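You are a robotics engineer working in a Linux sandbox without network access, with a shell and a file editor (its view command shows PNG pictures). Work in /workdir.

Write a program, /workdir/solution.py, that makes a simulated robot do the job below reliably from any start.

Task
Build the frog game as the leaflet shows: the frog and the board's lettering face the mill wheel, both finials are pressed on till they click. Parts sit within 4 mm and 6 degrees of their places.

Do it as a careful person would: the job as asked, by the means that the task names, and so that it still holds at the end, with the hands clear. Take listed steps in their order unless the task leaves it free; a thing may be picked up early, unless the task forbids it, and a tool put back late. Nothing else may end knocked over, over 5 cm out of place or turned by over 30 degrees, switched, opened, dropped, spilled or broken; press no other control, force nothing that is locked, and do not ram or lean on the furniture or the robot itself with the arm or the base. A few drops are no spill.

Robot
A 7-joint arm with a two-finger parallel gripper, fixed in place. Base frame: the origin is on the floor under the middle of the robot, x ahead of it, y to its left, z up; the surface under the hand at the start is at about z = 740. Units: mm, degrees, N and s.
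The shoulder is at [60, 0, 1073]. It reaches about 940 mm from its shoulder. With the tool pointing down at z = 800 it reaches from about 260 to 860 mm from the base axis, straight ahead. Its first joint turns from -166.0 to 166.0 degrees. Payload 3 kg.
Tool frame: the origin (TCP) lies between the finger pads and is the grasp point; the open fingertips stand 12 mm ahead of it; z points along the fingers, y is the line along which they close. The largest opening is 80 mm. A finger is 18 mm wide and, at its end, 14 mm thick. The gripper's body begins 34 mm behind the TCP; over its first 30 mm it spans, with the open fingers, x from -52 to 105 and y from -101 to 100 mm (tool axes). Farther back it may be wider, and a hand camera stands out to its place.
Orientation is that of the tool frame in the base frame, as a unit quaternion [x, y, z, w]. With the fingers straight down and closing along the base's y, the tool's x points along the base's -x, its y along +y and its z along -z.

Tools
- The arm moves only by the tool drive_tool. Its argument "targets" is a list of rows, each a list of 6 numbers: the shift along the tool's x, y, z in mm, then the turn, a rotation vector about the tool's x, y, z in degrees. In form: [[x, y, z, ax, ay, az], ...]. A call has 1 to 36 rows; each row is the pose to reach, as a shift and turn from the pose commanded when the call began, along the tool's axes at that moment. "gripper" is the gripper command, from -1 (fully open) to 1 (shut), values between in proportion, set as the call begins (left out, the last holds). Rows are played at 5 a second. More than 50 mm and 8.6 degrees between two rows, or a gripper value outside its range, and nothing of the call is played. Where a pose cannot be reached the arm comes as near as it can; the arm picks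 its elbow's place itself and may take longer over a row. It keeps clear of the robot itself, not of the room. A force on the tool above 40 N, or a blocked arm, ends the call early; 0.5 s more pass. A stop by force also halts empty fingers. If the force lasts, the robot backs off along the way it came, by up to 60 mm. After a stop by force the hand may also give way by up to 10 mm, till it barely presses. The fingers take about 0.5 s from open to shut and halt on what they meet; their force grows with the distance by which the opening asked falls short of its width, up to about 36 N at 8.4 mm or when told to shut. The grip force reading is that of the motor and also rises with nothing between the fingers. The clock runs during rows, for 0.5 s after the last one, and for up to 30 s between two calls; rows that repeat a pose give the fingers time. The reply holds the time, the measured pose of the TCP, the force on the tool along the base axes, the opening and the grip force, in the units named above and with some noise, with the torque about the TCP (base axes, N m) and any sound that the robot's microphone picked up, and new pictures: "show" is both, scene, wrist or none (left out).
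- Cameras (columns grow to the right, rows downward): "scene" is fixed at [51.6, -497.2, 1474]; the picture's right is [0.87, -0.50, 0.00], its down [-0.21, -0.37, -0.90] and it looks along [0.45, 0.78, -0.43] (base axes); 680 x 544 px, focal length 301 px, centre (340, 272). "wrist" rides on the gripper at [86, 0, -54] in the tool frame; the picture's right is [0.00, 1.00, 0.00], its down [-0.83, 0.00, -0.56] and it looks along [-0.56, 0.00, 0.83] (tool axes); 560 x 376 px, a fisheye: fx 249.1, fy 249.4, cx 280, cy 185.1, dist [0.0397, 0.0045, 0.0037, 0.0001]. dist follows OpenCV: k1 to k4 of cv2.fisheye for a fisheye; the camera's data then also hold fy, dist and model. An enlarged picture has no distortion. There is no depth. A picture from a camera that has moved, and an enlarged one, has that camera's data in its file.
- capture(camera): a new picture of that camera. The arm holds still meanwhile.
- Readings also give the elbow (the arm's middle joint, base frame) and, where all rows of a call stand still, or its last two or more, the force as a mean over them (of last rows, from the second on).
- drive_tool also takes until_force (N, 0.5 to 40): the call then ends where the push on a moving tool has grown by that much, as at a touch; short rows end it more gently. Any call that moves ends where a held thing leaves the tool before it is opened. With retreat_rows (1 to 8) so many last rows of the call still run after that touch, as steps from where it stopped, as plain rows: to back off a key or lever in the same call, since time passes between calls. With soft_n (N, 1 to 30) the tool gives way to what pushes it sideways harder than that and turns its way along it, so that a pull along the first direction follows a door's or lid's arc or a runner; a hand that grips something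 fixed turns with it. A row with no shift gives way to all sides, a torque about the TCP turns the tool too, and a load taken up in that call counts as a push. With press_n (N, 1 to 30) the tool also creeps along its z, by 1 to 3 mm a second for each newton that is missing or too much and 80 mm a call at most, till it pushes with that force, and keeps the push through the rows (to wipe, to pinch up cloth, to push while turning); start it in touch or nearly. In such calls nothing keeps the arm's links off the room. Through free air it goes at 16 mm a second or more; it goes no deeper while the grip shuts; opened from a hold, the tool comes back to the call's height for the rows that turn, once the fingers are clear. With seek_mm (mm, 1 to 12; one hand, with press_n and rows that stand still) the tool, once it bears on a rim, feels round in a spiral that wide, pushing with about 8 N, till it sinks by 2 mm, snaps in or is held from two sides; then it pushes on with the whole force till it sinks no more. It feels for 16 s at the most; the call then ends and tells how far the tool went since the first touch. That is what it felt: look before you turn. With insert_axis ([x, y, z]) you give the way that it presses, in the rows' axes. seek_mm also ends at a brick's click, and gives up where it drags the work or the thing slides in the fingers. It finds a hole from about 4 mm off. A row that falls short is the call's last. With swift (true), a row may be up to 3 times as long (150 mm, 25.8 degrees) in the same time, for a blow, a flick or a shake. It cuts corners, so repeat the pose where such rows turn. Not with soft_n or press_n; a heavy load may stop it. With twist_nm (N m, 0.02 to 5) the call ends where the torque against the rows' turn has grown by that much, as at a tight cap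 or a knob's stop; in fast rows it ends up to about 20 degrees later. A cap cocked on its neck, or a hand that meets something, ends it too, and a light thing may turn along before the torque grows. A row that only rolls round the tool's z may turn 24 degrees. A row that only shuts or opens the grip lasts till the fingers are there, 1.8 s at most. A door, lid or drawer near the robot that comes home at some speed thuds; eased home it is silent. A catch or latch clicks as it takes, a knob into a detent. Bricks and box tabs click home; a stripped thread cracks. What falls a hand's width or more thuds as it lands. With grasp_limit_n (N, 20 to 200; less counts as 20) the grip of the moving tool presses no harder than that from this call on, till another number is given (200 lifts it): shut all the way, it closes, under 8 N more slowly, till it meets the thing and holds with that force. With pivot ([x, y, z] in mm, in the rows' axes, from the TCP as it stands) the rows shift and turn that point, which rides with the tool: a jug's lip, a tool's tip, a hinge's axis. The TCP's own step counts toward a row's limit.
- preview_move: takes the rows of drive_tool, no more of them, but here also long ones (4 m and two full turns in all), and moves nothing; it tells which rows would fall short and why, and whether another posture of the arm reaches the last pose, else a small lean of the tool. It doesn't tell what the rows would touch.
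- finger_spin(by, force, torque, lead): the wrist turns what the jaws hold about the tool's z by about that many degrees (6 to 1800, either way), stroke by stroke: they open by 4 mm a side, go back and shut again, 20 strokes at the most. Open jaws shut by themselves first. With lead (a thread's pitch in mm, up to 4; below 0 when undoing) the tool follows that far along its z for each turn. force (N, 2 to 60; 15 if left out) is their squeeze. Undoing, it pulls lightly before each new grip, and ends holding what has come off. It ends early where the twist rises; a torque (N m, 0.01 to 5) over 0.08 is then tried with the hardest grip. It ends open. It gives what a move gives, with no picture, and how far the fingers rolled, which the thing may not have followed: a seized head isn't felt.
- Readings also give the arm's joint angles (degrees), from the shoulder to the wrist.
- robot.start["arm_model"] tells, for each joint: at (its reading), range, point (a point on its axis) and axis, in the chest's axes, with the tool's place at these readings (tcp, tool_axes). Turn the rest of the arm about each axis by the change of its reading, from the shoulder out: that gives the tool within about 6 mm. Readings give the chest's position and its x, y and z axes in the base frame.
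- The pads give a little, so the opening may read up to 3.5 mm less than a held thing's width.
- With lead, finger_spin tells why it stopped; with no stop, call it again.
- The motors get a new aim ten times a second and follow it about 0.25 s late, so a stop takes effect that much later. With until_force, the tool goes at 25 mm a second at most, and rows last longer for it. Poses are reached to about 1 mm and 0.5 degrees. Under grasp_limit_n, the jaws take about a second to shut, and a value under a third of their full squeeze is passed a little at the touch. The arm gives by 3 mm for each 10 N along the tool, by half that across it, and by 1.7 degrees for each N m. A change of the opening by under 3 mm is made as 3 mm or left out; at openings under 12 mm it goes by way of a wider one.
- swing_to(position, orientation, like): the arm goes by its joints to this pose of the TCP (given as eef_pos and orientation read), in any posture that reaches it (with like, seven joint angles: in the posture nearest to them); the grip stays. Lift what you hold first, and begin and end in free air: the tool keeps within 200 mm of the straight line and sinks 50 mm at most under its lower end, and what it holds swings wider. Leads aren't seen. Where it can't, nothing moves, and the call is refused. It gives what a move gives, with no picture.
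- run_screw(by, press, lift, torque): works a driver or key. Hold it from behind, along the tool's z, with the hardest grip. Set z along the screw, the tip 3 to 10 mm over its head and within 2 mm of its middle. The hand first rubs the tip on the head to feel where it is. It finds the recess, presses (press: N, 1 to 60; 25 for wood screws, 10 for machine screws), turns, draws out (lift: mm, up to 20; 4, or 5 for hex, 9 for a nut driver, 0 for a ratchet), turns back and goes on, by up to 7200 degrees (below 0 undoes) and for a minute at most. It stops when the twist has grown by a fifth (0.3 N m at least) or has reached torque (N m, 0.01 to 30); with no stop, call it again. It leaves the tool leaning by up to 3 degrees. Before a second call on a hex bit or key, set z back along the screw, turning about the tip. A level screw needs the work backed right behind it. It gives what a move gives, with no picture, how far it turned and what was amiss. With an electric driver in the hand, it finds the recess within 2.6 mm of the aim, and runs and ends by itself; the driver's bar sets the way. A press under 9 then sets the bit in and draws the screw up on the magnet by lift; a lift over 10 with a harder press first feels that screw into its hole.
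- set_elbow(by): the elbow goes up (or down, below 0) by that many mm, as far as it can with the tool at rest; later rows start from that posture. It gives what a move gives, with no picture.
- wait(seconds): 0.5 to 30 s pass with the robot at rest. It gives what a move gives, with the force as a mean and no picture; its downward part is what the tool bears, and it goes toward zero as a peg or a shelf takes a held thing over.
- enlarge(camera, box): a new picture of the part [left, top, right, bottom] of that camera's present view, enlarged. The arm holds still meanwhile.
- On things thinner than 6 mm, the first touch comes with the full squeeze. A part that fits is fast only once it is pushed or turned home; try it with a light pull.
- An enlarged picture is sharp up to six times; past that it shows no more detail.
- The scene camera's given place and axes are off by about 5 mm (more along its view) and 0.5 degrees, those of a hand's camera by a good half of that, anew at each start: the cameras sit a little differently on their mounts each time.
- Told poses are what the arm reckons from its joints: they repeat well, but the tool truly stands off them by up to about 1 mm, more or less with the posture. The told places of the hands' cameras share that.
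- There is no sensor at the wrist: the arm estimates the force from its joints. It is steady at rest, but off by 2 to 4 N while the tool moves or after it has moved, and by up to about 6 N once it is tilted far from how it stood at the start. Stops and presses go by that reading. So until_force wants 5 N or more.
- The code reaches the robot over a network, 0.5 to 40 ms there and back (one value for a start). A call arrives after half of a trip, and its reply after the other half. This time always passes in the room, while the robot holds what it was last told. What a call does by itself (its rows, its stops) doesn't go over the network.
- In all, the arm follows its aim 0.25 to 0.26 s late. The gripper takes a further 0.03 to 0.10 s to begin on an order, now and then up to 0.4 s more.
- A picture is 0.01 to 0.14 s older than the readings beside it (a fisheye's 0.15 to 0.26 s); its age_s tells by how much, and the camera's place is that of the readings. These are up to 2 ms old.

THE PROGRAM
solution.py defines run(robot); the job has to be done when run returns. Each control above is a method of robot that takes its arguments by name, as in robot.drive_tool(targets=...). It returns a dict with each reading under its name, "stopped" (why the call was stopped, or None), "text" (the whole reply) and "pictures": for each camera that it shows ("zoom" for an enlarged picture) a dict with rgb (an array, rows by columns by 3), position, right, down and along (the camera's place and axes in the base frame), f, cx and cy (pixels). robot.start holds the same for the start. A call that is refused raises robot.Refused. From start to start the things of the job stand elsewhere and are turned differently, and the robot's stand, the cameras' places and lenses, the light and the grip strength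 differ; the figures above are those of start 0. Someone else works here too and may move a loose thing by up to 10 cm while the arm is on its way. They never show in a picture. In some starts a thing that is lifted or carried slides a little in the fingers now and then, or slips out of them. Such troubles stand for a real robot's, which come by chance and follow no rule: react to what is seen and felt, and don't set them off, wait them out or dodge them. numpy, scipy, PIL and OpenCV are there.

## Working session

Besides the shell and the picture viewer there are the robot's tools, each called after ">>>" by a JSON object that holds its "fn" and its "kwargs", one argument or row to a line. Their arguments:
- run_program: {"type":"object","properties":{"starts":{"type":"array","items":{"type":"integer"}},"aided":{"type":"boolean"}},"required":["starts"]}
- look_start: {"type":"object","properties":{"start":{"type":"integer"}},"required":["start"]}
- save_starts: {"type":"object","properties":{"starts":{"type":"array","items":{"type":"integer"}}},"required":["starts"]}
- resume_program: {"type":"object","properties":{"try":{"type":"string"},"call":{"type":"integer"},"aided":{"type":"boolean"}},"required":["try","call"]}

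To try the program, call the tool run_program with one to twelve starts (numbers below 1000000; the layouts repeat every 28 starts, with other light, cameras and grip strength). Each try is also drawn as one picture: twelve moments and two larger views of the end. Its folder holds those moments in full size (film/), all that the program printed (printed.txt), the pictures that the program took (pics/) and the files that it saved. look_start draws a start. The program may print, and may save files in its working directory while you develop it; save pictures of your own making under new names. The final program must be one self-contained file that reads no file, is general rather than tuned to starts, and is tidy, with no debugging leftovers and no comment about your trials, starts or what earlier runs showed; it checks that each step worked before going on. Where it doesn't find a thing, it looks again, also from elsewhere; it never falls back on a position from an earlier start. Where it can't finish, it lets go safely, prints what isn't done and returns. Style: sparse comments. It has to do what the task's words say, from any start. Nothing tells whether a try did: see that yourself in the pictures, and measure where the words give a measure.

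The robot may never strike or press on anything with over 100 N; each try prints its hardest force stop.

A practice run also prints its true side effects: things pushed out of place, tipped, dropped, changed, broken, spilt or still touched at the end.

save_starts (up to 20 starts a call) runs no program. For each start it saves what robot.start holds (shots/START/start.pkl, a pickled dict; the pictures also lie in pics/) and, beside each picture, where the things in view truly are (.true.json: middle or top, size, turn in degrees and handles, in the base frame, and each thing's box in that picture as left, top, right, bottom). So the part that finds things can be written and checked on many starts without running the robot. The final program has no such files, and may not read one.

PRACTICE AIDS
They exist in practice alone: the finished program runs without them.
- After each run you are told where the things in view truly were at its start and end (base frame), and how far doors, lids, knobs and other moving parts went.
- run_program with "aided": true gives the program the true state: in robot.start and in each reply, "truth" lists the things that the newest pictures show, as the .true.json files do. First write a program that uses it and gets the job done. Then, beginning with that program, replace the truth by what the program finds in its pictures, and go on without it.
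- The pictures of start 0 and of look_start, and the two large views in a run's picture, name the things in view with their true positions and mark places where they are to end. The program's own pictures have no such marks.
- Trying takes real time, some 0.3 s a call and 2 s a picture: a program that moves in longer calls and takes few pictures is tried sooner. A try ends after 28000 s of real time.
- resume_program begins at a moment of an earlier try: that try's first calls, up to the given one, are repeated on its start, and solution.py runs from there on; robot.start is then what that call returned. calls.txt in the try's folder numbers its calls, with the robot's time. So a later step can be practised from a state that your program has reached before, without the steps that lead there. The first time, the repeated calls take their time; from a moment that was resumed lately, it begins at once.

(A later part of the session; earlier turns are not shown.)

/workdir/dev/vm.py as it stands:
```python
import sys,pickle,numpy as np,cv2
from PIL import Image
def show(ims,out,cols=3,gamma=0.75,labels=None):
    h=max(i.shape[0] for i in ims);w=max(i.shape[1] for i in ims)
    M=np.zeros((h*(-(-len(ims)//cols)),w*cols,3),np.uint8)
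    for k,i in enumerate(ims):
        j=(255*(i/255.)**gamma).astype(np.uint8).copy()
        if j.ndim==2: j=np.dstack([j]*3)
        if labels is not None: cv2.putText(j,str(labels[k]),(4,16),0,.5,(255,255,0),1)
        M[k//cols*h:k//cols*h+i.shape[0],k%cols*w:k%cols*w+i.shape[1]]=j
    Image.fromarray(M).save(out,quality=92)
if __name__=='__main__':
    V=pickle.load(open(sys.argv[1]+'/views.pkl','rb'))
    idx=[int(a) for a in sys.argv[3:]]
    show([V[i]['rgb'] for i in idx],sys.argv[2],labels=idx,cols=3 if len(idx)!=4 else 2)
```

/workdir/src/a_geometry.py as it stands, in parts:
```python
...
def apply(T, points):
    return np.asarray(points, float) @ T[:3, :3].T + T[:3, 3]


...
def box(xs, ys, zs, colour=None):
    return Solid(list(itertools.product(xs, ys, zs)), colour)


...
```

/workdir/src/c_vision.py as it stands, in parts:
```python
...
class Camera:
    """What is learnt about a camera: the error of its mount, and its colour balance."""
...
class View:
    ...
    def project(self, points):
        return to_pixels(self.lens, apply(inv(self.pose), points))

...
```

>>> {"fn": "run_program", "kwargs": {
  "starts": [26,0,1,2,3,4,5,13,14,19,21,25],
  "aided": true
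}}

```text
start 26: the program ran to its end; ended at 26 s after 27 calls; force stops 0; side effects: none; picture: runs/008_start26/film.png
truly, at the start (base frame, mm): game table middle [695.0, 2.0, 791.0], turned -81.0 degrees; corner post middle [831.0, -250.0, 808.0], turned -104.0 degrees; hoop middle [775.0, -246.0, 779.0], turned -104.0 degrees; corner post middle [816.0, -308.0, 808.0], turned -104.0 degrees; hoop middle [753.0, -334.0, 779.0], turned -104.0 degrees; back board middle [764.0, 320.0, 807.0], turned -2.0 degrees; side board middle [762.0, 268.0, 794.0], turned -92.0 degrees; side board middle [760.0, 216.0, 794.0], turned -92.0 degrees; frog middle [579.0, -218.0, 777.0], turned -20.0 degrees; mill wheel middle [674.0, -382.0, 754.0], turned 88.0 degrees; finial middle [668.0, -264.0, 754.0], turned 80.0 degrees; finial middle [609.0, -324.0, 754.0], turned 11.0 degrees
truly, at the end (base frame, mm): game table middle [695.0, 2.0, 791.0], turned -81.0 degrees; corner post middle [831.0, -250.0, 808.0], turned -104.0 degrees; hoop middle [775.0, -246.0, 779.0], turned -104.0 degrees; corner post middle [816.0, -308.0, 808.0], turned -104.0 degrees; hoop middle [753.0, -334.0, 779.0], turned -104.0 degrees; back board middle [764.0, 320.0, 807.0], turned -2.0 degrees; side board middle [762.0, 268.0, 794.0], turned -92.0 degrees; side board middle [760.0, 216.0, 794.0], turned -92.0 degrees; frog middle [579.0, -218.0, 777.0], turned -20.0 degrees; mill wheel middle [674.0, -382.0, 754.0], turned 88.0 degrees; finial middle [668.0, -264.0, 754.0], turned 80.0 degrees; finial middle [609.0, -324.0, 754.0], turned 11.0 degrees
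[-1.   0.1  1.2 -0.1 -0.2  0.1  0.2] [0.62 0.06]
[ 0.1  0.  -0.2 -0.  -0.1  0.   0. ] [0.13 0.08]
[ 0.  -0.3  0.   0.3  0.  -0.3 -0.1] [0.49 0.09]
[-0.9 -0.1  1.4  0.1 -0.8 -0.2  0.6] [0.51 0.05]
[-0.6  0.   0.5  0.1  0.3 -0.1 -0.2] [0.58 0.13]
[ 1.1  0.  -1.1 -0.  -0.4  0.1  0.4] [0.47 0.06]
[-0.2  0.1  0.1 -0.  -0.   0.  -0.1] [0.32 0.06]
[-0.3  0.   0.3  0.1 -0.  -0.1  0.1] [0.55 0.06]

start 0: the program ran to its end; ended at 12 s after 15 calls; force stops 0; side effects: none; picture: runs/008_start0/film.png
truly, at the start (base frame, mm): game table middle [421.0, 500.0, 791.0], turned -126.0 degrees; corner post middle [732.0, 412.0, 808.0], turned -49.0 degrees; hoop middle [696.0, 369.0, 779.0], turned -49.0 degrees; corner post middle [771.0, 367.0, 808.0], turned -49.0 degrees; hoop middle [755.0, 301.0, 779.0], turned -49.0 degrees; back board middle [282.0, 782.0, 807.0], turned 46.0 degrees; side board middle [319.0, 746.0, 794.0], turned -44.0 degrees; side board middle [356.0, 710.0, 794.0], turned -44.0 degrees; frog middle [591.0, 348.0, 777.0], turned 55.0 degrees; mill wheel middle [565.0, 170.0, 754.0], turned 142.0 degrees; finial middle [614.0, 595.0, 754.0], turned -30.0 degrees; finial middle [493.0, 233.0, 754.0], turned -175.0 degrees
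truly, at the end (base frame, mm): game table middle [421.0, 500.0, 791.0], turned -126.0 degrees; corner post middle [732.0, 412.0, 808.0], turned -49.0 degrees; hoop middle [696.0, 369.0, 779.0], turned -49.0 degrees; corner post middle [771.0, 367.0, 808.0], turned -49.0 degrees; hoop middle [755.0, 301.0, 779.0], turned -49.0 degrees; back board middle [282.0, 782.0, 807.0], turned 46.0 degrees; side board middle [319.0, 746.0, 794.0], turned -44.0 degrees; side board middle [356.0, 710.0, 794.0], turned -44.0 degrees; frog middle [591.0, 348.0, 777.0], turned 55.0 degrees; mill wheel middle [565.0, 170.0, 754.0], turned 142.0 degrees; finial middle [614.0, 595.0, 754.0], turned -30.0 degrees; finial middle [493.0, 233.0, 754.0], turned -175.0 degrees; board rack middle [319.0, 746.0, 753.0], turned -44.0 degrees
[-0.7  0.1  0.7 -0.2 -0.1  0.1  0.1] [0.64 0.16]
[-1.5  0.1  1.6 -0.1 -0.4  0.   0.2] [0.64 0.07]
[-0.3  0.1  0.1 -0.1  0.1 -0.1 -0.4] [0.43 0.11]
[-1.5 -0.1  2.3  0.2 -1.2 -0.1  0.4] [0.95 0.07]

start 1: the program ran to its end; ended at 13 s after 15 calls; force stops 0; side effects: none; picture: runs/008_start1/film.png
truly, at the start (base frame, mm): game table middle [343.0, 513.0, 791.0], turned -128.0 degrees; corner post middle [590.0, 433.0, 808.0], turned -36.0 degrees; hoop middle [566.0, 383.0, 779.0], turned -36.0 degrees; corner post middle [638.0, 397.0, 808.0], turned -36.0 degrees; hoop middle [638.0, 329.0, 779.0], turned -36.0 degrees; back board middle [113.0, 746.0, 807.0], turned 56.0 degrees; side board middle [156.0, 717.0, 794.0], turned -34.0 degrees; side board middle [199.0, 688.0, 794.0], turned -34.0 degrees; frog middle [481.0, 317.0, 777.0], turned 13.0 degrees; mill wheel middle [522.0, 153.0, 754.0], turned -160.0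 degrees; finial middle [523.0, 253.0, 754.0], turned -115.0 degrees; finial middle [755.0, 222.0, 754.0], turned -68.0 degrees
truly, at the end (base frame, mm): game table middle [343.0, 513.0, 791.0], turned -128.0 degrees; corner post middle [590.0, 433.0, 808.0], turned -36.0 degrees; hoop middle [566.0, 383.0, 779.0], turned -36.0 degrees; corner post middle [638.0, 397.0, 808.0], turned -36.0 degrees; hoop middle [638.0, 329.0, 779.0], turned -36.0 degrees; back board middle [113.0, 746.0, 807.0], turned 56.0 degrees; side board middle [156.0, 717.0, 794.0], turned -34.0 degrees; side board middle [199.0, 688.0, 794.0], turned -34.0 degrees; frog middle [481.0, 317.0, 777.0], turned 13.0 degrees; mill wheel middle [522.0, 153.0, 754.0], turned -160.0 degrees; finial middle [523.0, 253.0, 754.0], turned -115.0 degrees; finial middle [755.0, 222.0, 754.0], turned -68.0 degrees; board rack middle [156.0, 717.0, 753.0], turned -34.0 degrees
[-2.3  0.1  2.6 -0.1 -0.5  0.1  0.5] [0.32 0.15]
[ 1.9 -0.  -2.  -0.   0.3  0.  -0.3] [0.68 0.07]
[ 1.  -0.3 -1.   0.4  0.2 -0.3 -0. ] [0.55 0.11]
[-1.5  0.3  2.4 -0.7 -1.2  0.5  0.8] [0.59 0.15]

start 2: the program ran to its end; ended at 13 s after 15 calls; force stops 0; side effects: none; picture: runs/008_start2/film.png
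truly, at the start (base frame, mm): game table middle [308.0, 540.0, 791.0], turned -37.0 degrees; corner post middle [617.0, 467.0, 808.0], turned -43.0 degrees; hoop middle [586.0, 420.0, 779.0], turned -43.0 degrees; corner post middle [660.0, 425.0, 808.0], turned -43.0 degrees; hoop middle [652.0, 358.0, 779.0], turned -43.0 degrees; back board middle [153.0, 830.0, 807.0], turned 33.0 degrees; side board middle [181.0, 786.0, 794.0], turned -57.0 degrees; side board middle [209.0, 742.0, 794.0], turned -57.0 degrees; frog middle [459.0, 324.0, 777.0], turned 121.0 degrees; mill wheel middle [586.0, 130.0, 754.0], turned 139.0 degrees; finial middle [626.0, 179.0, 754.0], turned -114.0 degrees; finial middle [477.0, 663.0, 754.0], turned 110.0 degrees
truly, at the end (base frame, mm): game table middle [308.0, 540.0, 791.0], turned -37.0 degrees; corner post middle [617.0, 467.0, 808.0], turned -43.0 degrees; hoop middle [586.0, 420.0, 779.0], turned -43.0 degrees; corner post middle [660.0, 425.0, 808.0], turned -43.0 degrees; hoop middle [652.0, 358.0, 779.0], turned -43.0 degrees; back board middle [153.0, 830.0, 807.0], turned 33.0 degrees; side board middle [181.0, 786.0, 794.0], turned -57.0 degrees; side board middle [209.0, 742.0, 794.0], turned -57.0 degrees; frog middle [459.0, 324.0, 777.0], turned 121.0 degrees; mill wheel middle [586.0, 130.0, 754.0], turned 139.0 degrees; finial middle [626.0, 179.0, 754.0], turned -114.0 degrees; finial middle [477.0, 663.0, 754.0], turned 110.0 degrees; board rack middle [181.0, 786.0, 753.0], turned -57.0 degrees
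[-1.7  0.1  1.9 -0.  -0.2  0.1  0.2] [0.42 0.15]
[ 1.7  0.1 -2.  -0.2  0.4  0.3 -0.4] [0.48 0.07]
[-0.2 -0.1  0.2  0.   0.  -0.2 -0.1] [0.38 0.11]
[-1.3 -0.1  2.1  0.3 -1.1 -0.2  0.6] [0.9  0.14]

start 3: the program ran to its end; ended at 11 s after 15 calls; force stops 0; side effects: none; picture: runs/008_start3/film.png
truly, at the start (base frame, mm): game table middle [464.0, 463.0, 791.0], turned 130.0 degrees; corner post middle [674.0, 353.0, 808.0], turned -47.0 degrees; hoop middle [640.0, 308.0, 779.0], turned -47.0 degrees; corner post middle [715.0, 309.0, 808.0], turned -47.0 degrees; hoop middle [702.0, 242.0, 779.0], turned -47.0 degrees; back board middle [187.0, 725.0, 807.0], turned 47.0 degrees; side board middle [225.0, 689.0, 794.0], turned -43.0 degrees; side board middle [263.0, 653.0, 794.0], turned -43.0 degrees; frog middle [751.0, 132.0, 777.0], turned -70.0 degrees; mill wheel middle [787.0, 426.0, 754.0], turned -10.0 degrees; finial middle [488.0, 182.0, 754.0], turned -1.0 degrees; finial middle [589.0, 255.0, 754.0], turned -47.0 degrees
truly, at the end (base frame, mm): game table middle [464.0, 463.0, 791.0], turned 130.0 degrees; corner post middle [674.0, 353.0, 808.0], turned -47.0 degrees; hoop middle [640.0, 308.0, 779.0], turned -47.0 degrees; corner post middle [715.0, 309.0, 808.0], turned -47.0 degrees; hoop middle [702.0, 242.0, 779.0], turned -47.0 degrees; back board middle [187.0, 725.0, 807.0], turned 47.0 degrees; side board middle [225.0, 689.0, 794.0], turned -43.0 degrees; side board middle [263.0, 653.0, 794.0], turned -43.0 degrees; frog middle [751.0, 132.0, 777.0], turned -70.0 degrees; mill wheel middle [787.0, 426.0, 754.0], turned -10.0 degrees; finial middle [488.0, 182.0, 754.0], turned -1.0 degrees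; finial middle [589.0, 255.0, 754.0], turned -47.0 degrees; board rack middle [225.0, 689.0, 753.0], turned -43.0 degrees
[ 0.4  0.1 -0.3 -0.1 -0.1  0.  -0. ] [0.51 0.1 ]
[-0.   0.1 -0.   0.  -0.1  0.  -0.1] [0.95 0.12]
[ 0.7  0.1 -0.8  0.   0.2  0.1 -0. ] [0.86 0.11]
[-1.6  0.1  2.8 -0.2 -1.4  0.1  0.8] [1.03 0.14]

start 4: the program ran to its end; ended at 14 s after 15 calls; force stops 0; side effects: none; picture: runs/008_start4/film.png
truly, at the start (base frame, mm): game table middle [297.0, 618.0, 791.0], turned 139.0 degrees; corner post middle [514.0, 499.0, 808.0], turned -20.0 degrees; hoop middle [504.0, 444.0, 779.0], turned -20.0 degrees; corner post middle [570.0, 479.0, 808.0], turned -20.0 degrees; hoop middle [588.0, 413.0, 779.0], turned -20.0 degrees; back board middle [30.0, 825.0, 807.0], turned 40.0 degrees; side board middle [64.0, 785.0, 794.0], turned -50.0 degrees; side board middle [97.0, 746.0, 794.0], turned -50.0 degrees; frog middle [352.0, 372.0, 777.0], turned 138.0 degrees; mill wheel middle [331.0, 296.0, 754.0], turned -43.0 degrees; finial middle [504.0, 314.0, 754.0], turned 152.0 degrees; finial middle [416.0, 227.0, 754.0], turned 120.0 degrees; post holder middle [557.0, 457.0, 751.0], turned -20.0 degrees
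truly, at the end (base frame, mm): game table middle [297.0, 618.0, 791.0], turned 139.0 degrees; corner post middle [514.0, 499.0, 808.0], turned -20.0 degrees; hoop middle [504.0, 444.0, 779.0], turned -20.0 degrees; corner post middle [570.0, 479.0, 808.0], turned -20.0 degrees; hoop middle [588.0, 413.0, 779.0], turned -20.0 degrees; back board middle [30.0, 825.0, 807.0], turned 40.0 degrees; side board middle [64.0, 785.0, 794.0], turned -50.0 degrees; side board middle [97.0, 746.0, 794.0], turned -50.0 degrees; frog middle [352.0, 372.0, 777.0], turned 138.0 degrees; mill wheel middle [331.0, 296.0, 754.0], turned -43.0 degrees; finial middle [504.0, 314.0, 754.0], turned 152.0 degrees; finial middle [416.0, 227.0, 754.0], turned 120.0 degrees; board rack middle [64.0, 785.0, 753.0], turned -50.0 degrees
[-0.8 -0.1  1.   0.2 -0.2 -0.2  0.1] [0.83 0.11]
[-1.9 -0.1  2.7  0.2 -1.  -0.2  0.5] [0.36 0.07]
[ 0.2  0.1 -0.1 -0.2  0.1  0.1 -0.2] [0.34 0.1 ]
[-1.2 -0.1  1.6  0.3 -0.6 -0.2  0.3] [0.23 0.07]

start 5: the program ran to its end; ended at 13 s after 15 calls; force stops 0; side effects: none; picture: runs/008_start5/film.png
truly, at the start (base frame, mm): game table middle [297.0, 532.0, 791.0], turned 44.0 degrees; corner post middle [599.0, 424.0, 808.0], turned -48.0 degrees; hoop middle [565.0, 379.0, 779.0], turned -48.0 degrees; corner post middle [639.0, 379.0, 808.0], turned -48.0 degrees; hoop middle [625.0, 312.0, 779.0], turned -48.0 degrees; back board middle [132.0, 762.0, 807.0], turned 24.0 degrees; side board middle [153.0, 715.0, 794.0], turned -66.0 degrees; side board middle [174.0, 667.0, 794.0], turned -66.0 degrees; frog middle [519.0, 481.0, 777.0], turned 72.0 degrees; mill wheel middle [555.0, 68.0, 754.0], turned -87.0 degrees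; finial middle [515.0, 166.0, 754.0], turned 154.0 degrees; finial middle [676.0, 237.0, 754.0], turned 165.0 degrees; post holder middle [617.0, 366.0, 751.0], turned -48.0 degrees
truly, at the end (base frame, mm): game table middle [297.0, 532.0, 791.0], turned 44.0 degrees; corner post middle [599.0, 424.0, 808.0], turned -48.0 degrees; hoop middle [565.0, 379.0, 779.0], turned -48.0 degrees; corner post middle [639.0, 379.0, 808.0], turned -48.0 degrees; hoop middle [625.0, 312.0, 779.0], turned -48.0 degrees; back board middle [132.0, 762.0, 807.0], turned 24.0 degrees; side board middle [153.0, 715.0, 794.0], turned -66.0 degrees; side board middle [174.0, 667.0, 794.0], turned -66.0 degrees; frog middle [519.0, 481.0, 777.0], turned 72.0 degrees; mill wheel middle [555.0, 68.0, 754.0], turned -87.0 degrees; finial middle [515.0, 166.0, 754.0], turned 154.0 degrees; finial middle [676.0, 237.0, 754.0], turned 165.0 degrees; board rack middle [153.0, 715.0, 753.0], turned -66.0 degrees
[-0.1 -0.2  0.2  0.2 -0.2 -0.3  0.2] [0.52 0.14]
[-2.3 -0.   2.5 -0.  -0.3 -0.   0.5] [0.45 0.11]
[-0.1 -0.   0.1 -0.  -0.1  0.  -0.2] [0.33 0.05]
[-1.7  0.2  2.8 -0.3 -1.3  0.2  0.5] [0.41 0.14]

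start 13: the program ran to its end; ended at 14 s after 15 calls; force stops 0; side effects: none; picture: runs/008_start13/film.png
truly, at the start (base frame, mm): game table middle [394.0, 624.0, 791.0], turned -49.0 degrees; corner post middle [621.0, 552.0, 808.0], turned -47.0 degrees; hoop middle [587.0, 508.0, 779.0], turned -47.0 degrees; corner post middle [662.0, 508.0, 808.0], turned -47.0 degrees; hoop middle [648.0, 442.0, 779.0], turned -47.0 degrees; back board middle [136.0, 847.0, 807.0], turned 29.0 degrees; side board middle [161.0, 802.0, 794.0], turned -61.0 degrees; side board middle [186.0, 756.0, 794.0], turned -61.0 degrees; frog middle [488.0, 416.0, 777.0], turned 104.0 degrees; mill wheel middle [528.0, 264.0, 754.0], turned 33.0 degrees; finial middle [589.0, 401.0, 754.0], turned 44.0 degrees; finial middle [304.0, 413.0, 754.0], turned 146.0 degrees
truly, at the end (base frame, mm): game table middle [394.0, 624.0, 791.0], turned -49.0 degrees; corner post middle [621.0, 552.0, 808.0], turned -47.0 degrees; hoop middle [587.0, 508.0, 779.0], turned -47.0 degrees; corner post middle [662.0, 508.0, 808.0], turned -47.0 degrees; hoop middle [648.0, 442.0, 779.0], turned -47.0 degrees; back board middle [136.0, 847.0, 807.0], turned 29.0 degrees; side board middle [161.0, 802.0, 794.0], turned -61.0 degrees; side board middle [186.0, 756.0, 794.0], turned -61.0 degrees; frog middle [488.0, 416.0, 777.0], turned 104.0 degrees; mill wheel middle [528.0, 264.0, 754.0], turned 33.0 degrees; finial middle [589.0, 401.0, 754.0], turned 44.0 degrees; finial middle [304.0, 413.0, 754.0], turned 146.0 degrees; board rack middle [161.0, 802.0, 753.0], turned -61.0 degrees
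[-4.9  0.2  5.7 -0.1 -1.2  0.1  0.9] [0.32 0.14]
[ 0.2  0.9 -0.5 -1.7  0.5  1.  -0.4] [1.01 0.08]
[ 1.1 -0.2 -1.3  0.3  0.2 -0.2 -0.3] [0.39 0.11]
[-1.8  0.2  2.9 -0.3 -1.4  0.3  0.6] [0.47 0.04]

start 14: the program ran to its end; ended at 12 s after 13 calls; force stops 0; side effects: none; picture: runs/008_start14/film.png
truly, at the start (base frame, mm): game table middle [389.0, 677.0, 791.0], turned 128.0 degrees; corner post middle [611.0, 567.0, 808.0], turned -41.0 degrees; hoop middle [582.0, 520.0, 779.0], turned -41.0 degrees; corner post middle [656.0, 528.0, 808.0], turned -41.0 degrees; hoop middle [650.0, 460.0, 779.0], turned -41.0 degrees; back board middle [73.0, 861.0, 807.0], turned 33.0 degrees; side board middle [101.0, 818.0, 794.0], turned -57.0 degrees; side board middle [130.0, 774.0, 794.0], turned -57.0 degrees; frog middle [501.0, 460.0, 777.0], turned -117.0 degrees; mill wheel middle [713.0, 277.0, 754.0], turned -60.0 degrees; finial middle [610.0, 356.0, 754.0], turned -102.0 degrees; finial middle [440.0, 404.0, 754.0], turned 151.0 degrees
truly, at the end (base frame, mm): game table middle [389.0, 677.0, 791.0], turned 128.0 degrees; corner post middle [611.0, 567.0, 808.0], turned -41.0 degrees; hoop middle [582.0, 520.0, 779.0], turned -41.0 degrees; corner post middle [656.0, 528.0, 808.0], turned -41.0 degrees; hoop middle [650.0, 460.0, 779.0], turned -41.0 degrees; back board middle [73.0, 861.0, 807.0], turned 33.0 degrees; side board middle [101.0, 818.0, 794.0], turned -57.0 degrees; side board middle [130.0, 774.0, 794.0], turned -57.0 degrees; frog middle [501.0, 460.0, 777.0], turned -117.0 degrees; mill wheel middle [713.0, 277.0, 754.0], turned -60.0 degrees; finial middle [610.0, 356.0, 754.0], turned -102.0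 degrees; finial middle [440.0, 404.0, 754.0], turned 151.0 degrees; board rack middle [101.0, 818.0, 753.0], turned -57.0 degrees
[-6.   0.1  7.1 -0.1 -1.3  0.   1.3] [0.31 0.09]
unreach
[ 0.3 -0.1 -0.3  0.2  0.1 -0.2 -0. ] [0.88 0.1 ]
[-1.6  0.1  2.5 -0.1 -1.2  0.2  0.7] [0.55 0.1 ]

start 19: the program ran to its end; ended at 13 s after 15 calls; force stops 0; side effects: none; picture: runs/008_start19/film.png
truly, at the start (base frame, mm): game table middle [322.0, 554.0, 791.0], turned 17.0 degrees; corner post middle [541.0, 426.0, 808.0], turned -15.0 degrees; hoop middle [536.0, 370.0, 779.0], turned -15.0 degrees; corner post middle [599.0, 410.0, 808.0], turned -15.0 degrees; hoop middle [623.0, 346.0, 779.0], turned -15.0 degrees; back board middle [163.0, 861.0, 807.0], turned 18.0 degrees; side board middle [179.0, 812.0, 794.0], turned -72.0 degrees; side board middle [195.0, 762.0, 794.0], turned -72.0 degrees; frog middle [465.0, 298.0, 777.0], turned 34.0 degrees; mill wheel middle [437.0, 227.0, 754.0], turned -45.0 degrees; finial middle [558.0, 167.0, 754.0], turned 79.0 degrees; finial middle [633.0, 187.0, 754.0], turned -100.0 degrees
truly, at the end (base frame, mm): game table middle [322.0, 554.0, 791.0], turned 17.0 degrees; corner post middle [541.0, 426.0, 808.0], turned -15.0 degrees; hoop middle [536.0, 370.0, 779.0], turned -15.0 degrees; corner post middle [599.0, 410.0, 808.0], turned -15.0 degrees; hoop middle [623.0, 346.0, 779.0], turned -15.0 degrees; back board middle [163.0, 861.0, 807.0], turned 18.0 degrees; side board middle [179.0, 812.0, 794.0], turned -72.0 degrees; side board middle [195.0, 762.0, 794.0], turned -72.0 degrees; frog middle [465.0, 298.0, 777.0], turned 34.0 degrees; mill wheel middle [437.0,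 227.0, 754.0], turned -45.0 degrees; finial middle [558.0, 167.0, 754.0], turned 79.0 degrees; finial middle [633.0, 187.0, 754.0], turned -100.0 degrees; board rack middle [179.0, 812.0, 753.0], turned -72.0 degrees
[-1.7 -0.2  2.1  0.2 -0.6 -0.2  0.5] [0.61 0.14]
[ 0.9 -0.1 -1.1  0.2  0.2 -0.1 -0.2] [0.14 0.09]
[ 0.9 -0.  -0.8  0.   0.1 -0.   0.1] [0.47 0.09]
[-1.6 -0.2  2.5  0.4 -1.3 -0.2  0.4] [0.73 0.08]

start 21: the program ran to its end; ended at 14 s after 15 calls; force stops 0; side effects: none; picture: runs/008_start21/film.png
truly, at the start (base frame, mm): game table middle [360.0, 425.0, 791.0], turned 46.0 degrees; corner post middle [632.0, 401.0, 808.0], turned -46.0 degrees; hoop middle [600.0, 355.0, 779.0], turned -46.0 degrees; corner post middle [674.0, 358.0, 808.0], turned -46.0 degrees; hoop middle [663.0, 291.0, 779.0], turned -46.0 degrees; back board middle [196.0, 651.0, 807.0], turned 18.0 degrees; side board middle [212.0, 602.0, 794.0], turned -72.0 degrees; side board middle [228.0, 552.0, 794.0], turned -72.0 degrees; frog middle [422.0, 208.0, 777.0], turned 131.0 degrees; mill wheel middle [542.0, 127.0, 754.0], turned 42.0 degrees; finial middle [537.0, 302.0, 754.0], turned -32.0 degrees; finial middle [717.0, 109.0, 754.0], turned 30.0 degrees; board rack middle [212.0, 602.0, 753.0], turned -72.0 degrees
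truly, at the end (base frame, mm): game table middle [360.0, 425.0, 791.0], turned 46.0 degrees; corner post middle [632.0, 401.0, 808.0], turned -46.0 degrees; hoop middle [600.0, 355.0, 779.0], turned -46.0 degrees; corner post middle [674.0, 358.0, 808.0], turned -46.0 degrees; hoop middle [663.0, 291.0, 779.0], turned -46.0 degrees; back board middle [196.0, 651.0, 807.0], turned 18.0 degrees; side board middle [212.0, 602.0, 794.0], turned -72.0 degrees; side board middle [228.0, 552.0, 794.0], turned -72.0 degrees; frog middle [422.0, 208.0, 777.0], turned 131.0 degrees; mill wheel middle [542.0, 127.0, 754.0], turned 42.0 degrees; finial middle [537.0, 302.0, 754.0], turned -32.0 degrees; finial middle [717.0, 109.0, 754.0], turned 30.0 degrees; board rack middle [212.0, 602.0, 753.0], turned -72.0 degrees
[-0.5 -0.1  0.6 -0.  -0.1 -0.   0. ] [0.75 0.08]
[ 11.7   0.  -11.4  -0.1  -0.3   0.2   0.2] [0.47 0.18]
[-0.1 -0.   0.3  0.  -0.2  0.1 -0.1] [0.14 0.06]
[-1.6  0.1  2.6 -0.2 -1.3  0.2  0.4] [0.36 0.12]

start 25: the program ran to its end; ended at 11 s after 15 calls; force stops 0; side effects: none; picture: runs/008_start25/film.png
truly, at the start (base frame, mm): game table middle [443.0, 479.0, 791.0], turned -142.0 degrees; corner post middle [669.0, 427.0, 808.0], turned -52.0 degrees; hoop middle [632.0, 386.0, 779.0], turned -52.0 degrees; corner post middle [706.0, 380.0, 808.0], turned -52.0 degrees; hoop middle [687.0, 315.0, 779.0], turned -52.0 degrees; back board middle [236.0, 685.0, 807.0], turned 16.0 degrees; side board middle [250.0, 635.0, 794.0], turned -74.0 degrees; side board middle [265.0, 585.0, 794.0], turned -74.0 degrees; frog middle [569.0, 287.0, 777.0], turned -56.0 degrees; mill wheel middle [707.0, 157.0, 754.0], turned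 -78.0 degrees; finial middle [764.0, 99.0, 754.0], turned -99.0 degrees; finial middle [768.0, 254.0, 754.0], turned 111.0 degrees; post holder middle [683.0, 369.0, 751.0], turned -52.0 degrees; board rack middle [250.0, 635.0, 753.0], turned -74.0 degrees
truly, at the end (base frame, mm): game table middle [443.0, 479.0, 791.0], turned -142.0 degrees; corner post middle [669.0, 427.0, 808.0], turned -52.0 degrees; hoop middle [632.0, 386.0, 779.0], turned -52.0 degrees; corner post middle [706.0, 380.0, 808.0], turned -52.0 degrees; hoop middle [687.0, 315.0, 779.0], turned -52.0 degrees; back board middle [236.0, 685.0, 807.0], turned 16.0 degrees; side board middle [250.0, 635.0, 794.0], turned -74.0 degrees; side board middle [265.0, 585.0, 794.0], turned -74.0 degrees; frog middle [569.0, 287.0, 777.0], turned -56.0 degrees; mill wheel middle [707.0, 157.0, 754.0], turned -78.0 degrees; finial middle [764.0, 99.0, 754.0], turned -99.0 degrees; finial middle [768.0, 254.0, 754.0], turned 111.0 degrees; board rack middle [250.0, 635.0, 753.0], turned -74.0 degrees
[-0.5 -0.   0.7  0.1 -0.2 -0.1  0.3] [0.63 0.09]
[-3.3  0.2  4.  -0.3 -1.   0.2  0.7] [0.61 0.06]
[-0.3  0.1  0.4 -0.2 -0.2  0.2 -0.1] [0.52 0.07]
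[-1.3  0.4  2.1 -0.7 -0.9  0.5  0.5] [0.81 0.16]
```

```bash
cd /workdir; ls runs; cat runs/008_start26/printed.txt
```

```text
003_start26
004_start7
005_start7
006_start7
007_start7
008_start0
008_start1
008_start13
008_start14
008_start19
008_start2
008_start21
008_start25
008_start26
008_start3
008_start4
008_start5
[-1.   0.1  1.2 -0.1 -0.2  0.1  0.2] [0.62 0.06]
[ 0.1  0.  -0.2 -0.  -0.1  0.   0. ] [0.13 0.08]
[ 0.  -0.3  0.   0.3  0.  -0.3 -0.1] [0.49 0.09]
[-0.9 -0.1  1.4  0.1 -0.8 -0.2  0.6] [0.51 0.05]
[-0.6  0.   0.5  0.1  0.3 -0.1 -0.2] [0.58 0.13]
[ 1.1  0.  -1.1 -0.  -0.4  0.1  0.4] [0.47 0.06]
[-0.2  0.1  0.1 -0.  -0.   0.  -0.1] [0.32 0.06]
[-0.3  0.   0.3  0.1 -0.  -0.1  0.1] [0.55 0.06]
```

```bash
cd /workdir; cat > /tmp/t.py <<'E'
import sys;sys.path.insert(0,'/workdir/dev')
from shape import *
L=pickle.load(open('/workdir/runs/008_start26/views.pkl','rb'))
ims=[]
for v in L[-4:]:
    V=View(v,Camera());im=v['rgb'].copy()
    def ln(a,b,c):
        u=V.project(apply(v['T'],[a,b]));cv2.line(im,tuple(u[0].round().astype(int)),tuple(u[1].round().astype(int)),c,1,cv2.LINE_AA)
    for S,c in((box((-32,32),(-101,101),(-34,-103),'a'),(255,0,0)),(box((70,105),(-20,20),(-45,-85),'a'),(0,255,0)),(box((-45,45),(-45,45),(-103,-290),'a'),(0,0,255))):
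        for e in S.edges: ln(e[0],e[1],c)
    ims.append(im)
show(ims,'/workdir/v/a.jpg',2)
ims=[]
for s in(0,3,4,13,21,25):
    L=pickle.load(open(f'/workdir/runs/008_start{s}/views.pkl','rb'))
    ims+=[np.vstack([L[1]['rgb'],L[4]['rgb']])]
show(ims,'/workdir/v/b.jpg',3,gamma=1)
E
python3 /tmp/t.py
```

```text
(no output)
```

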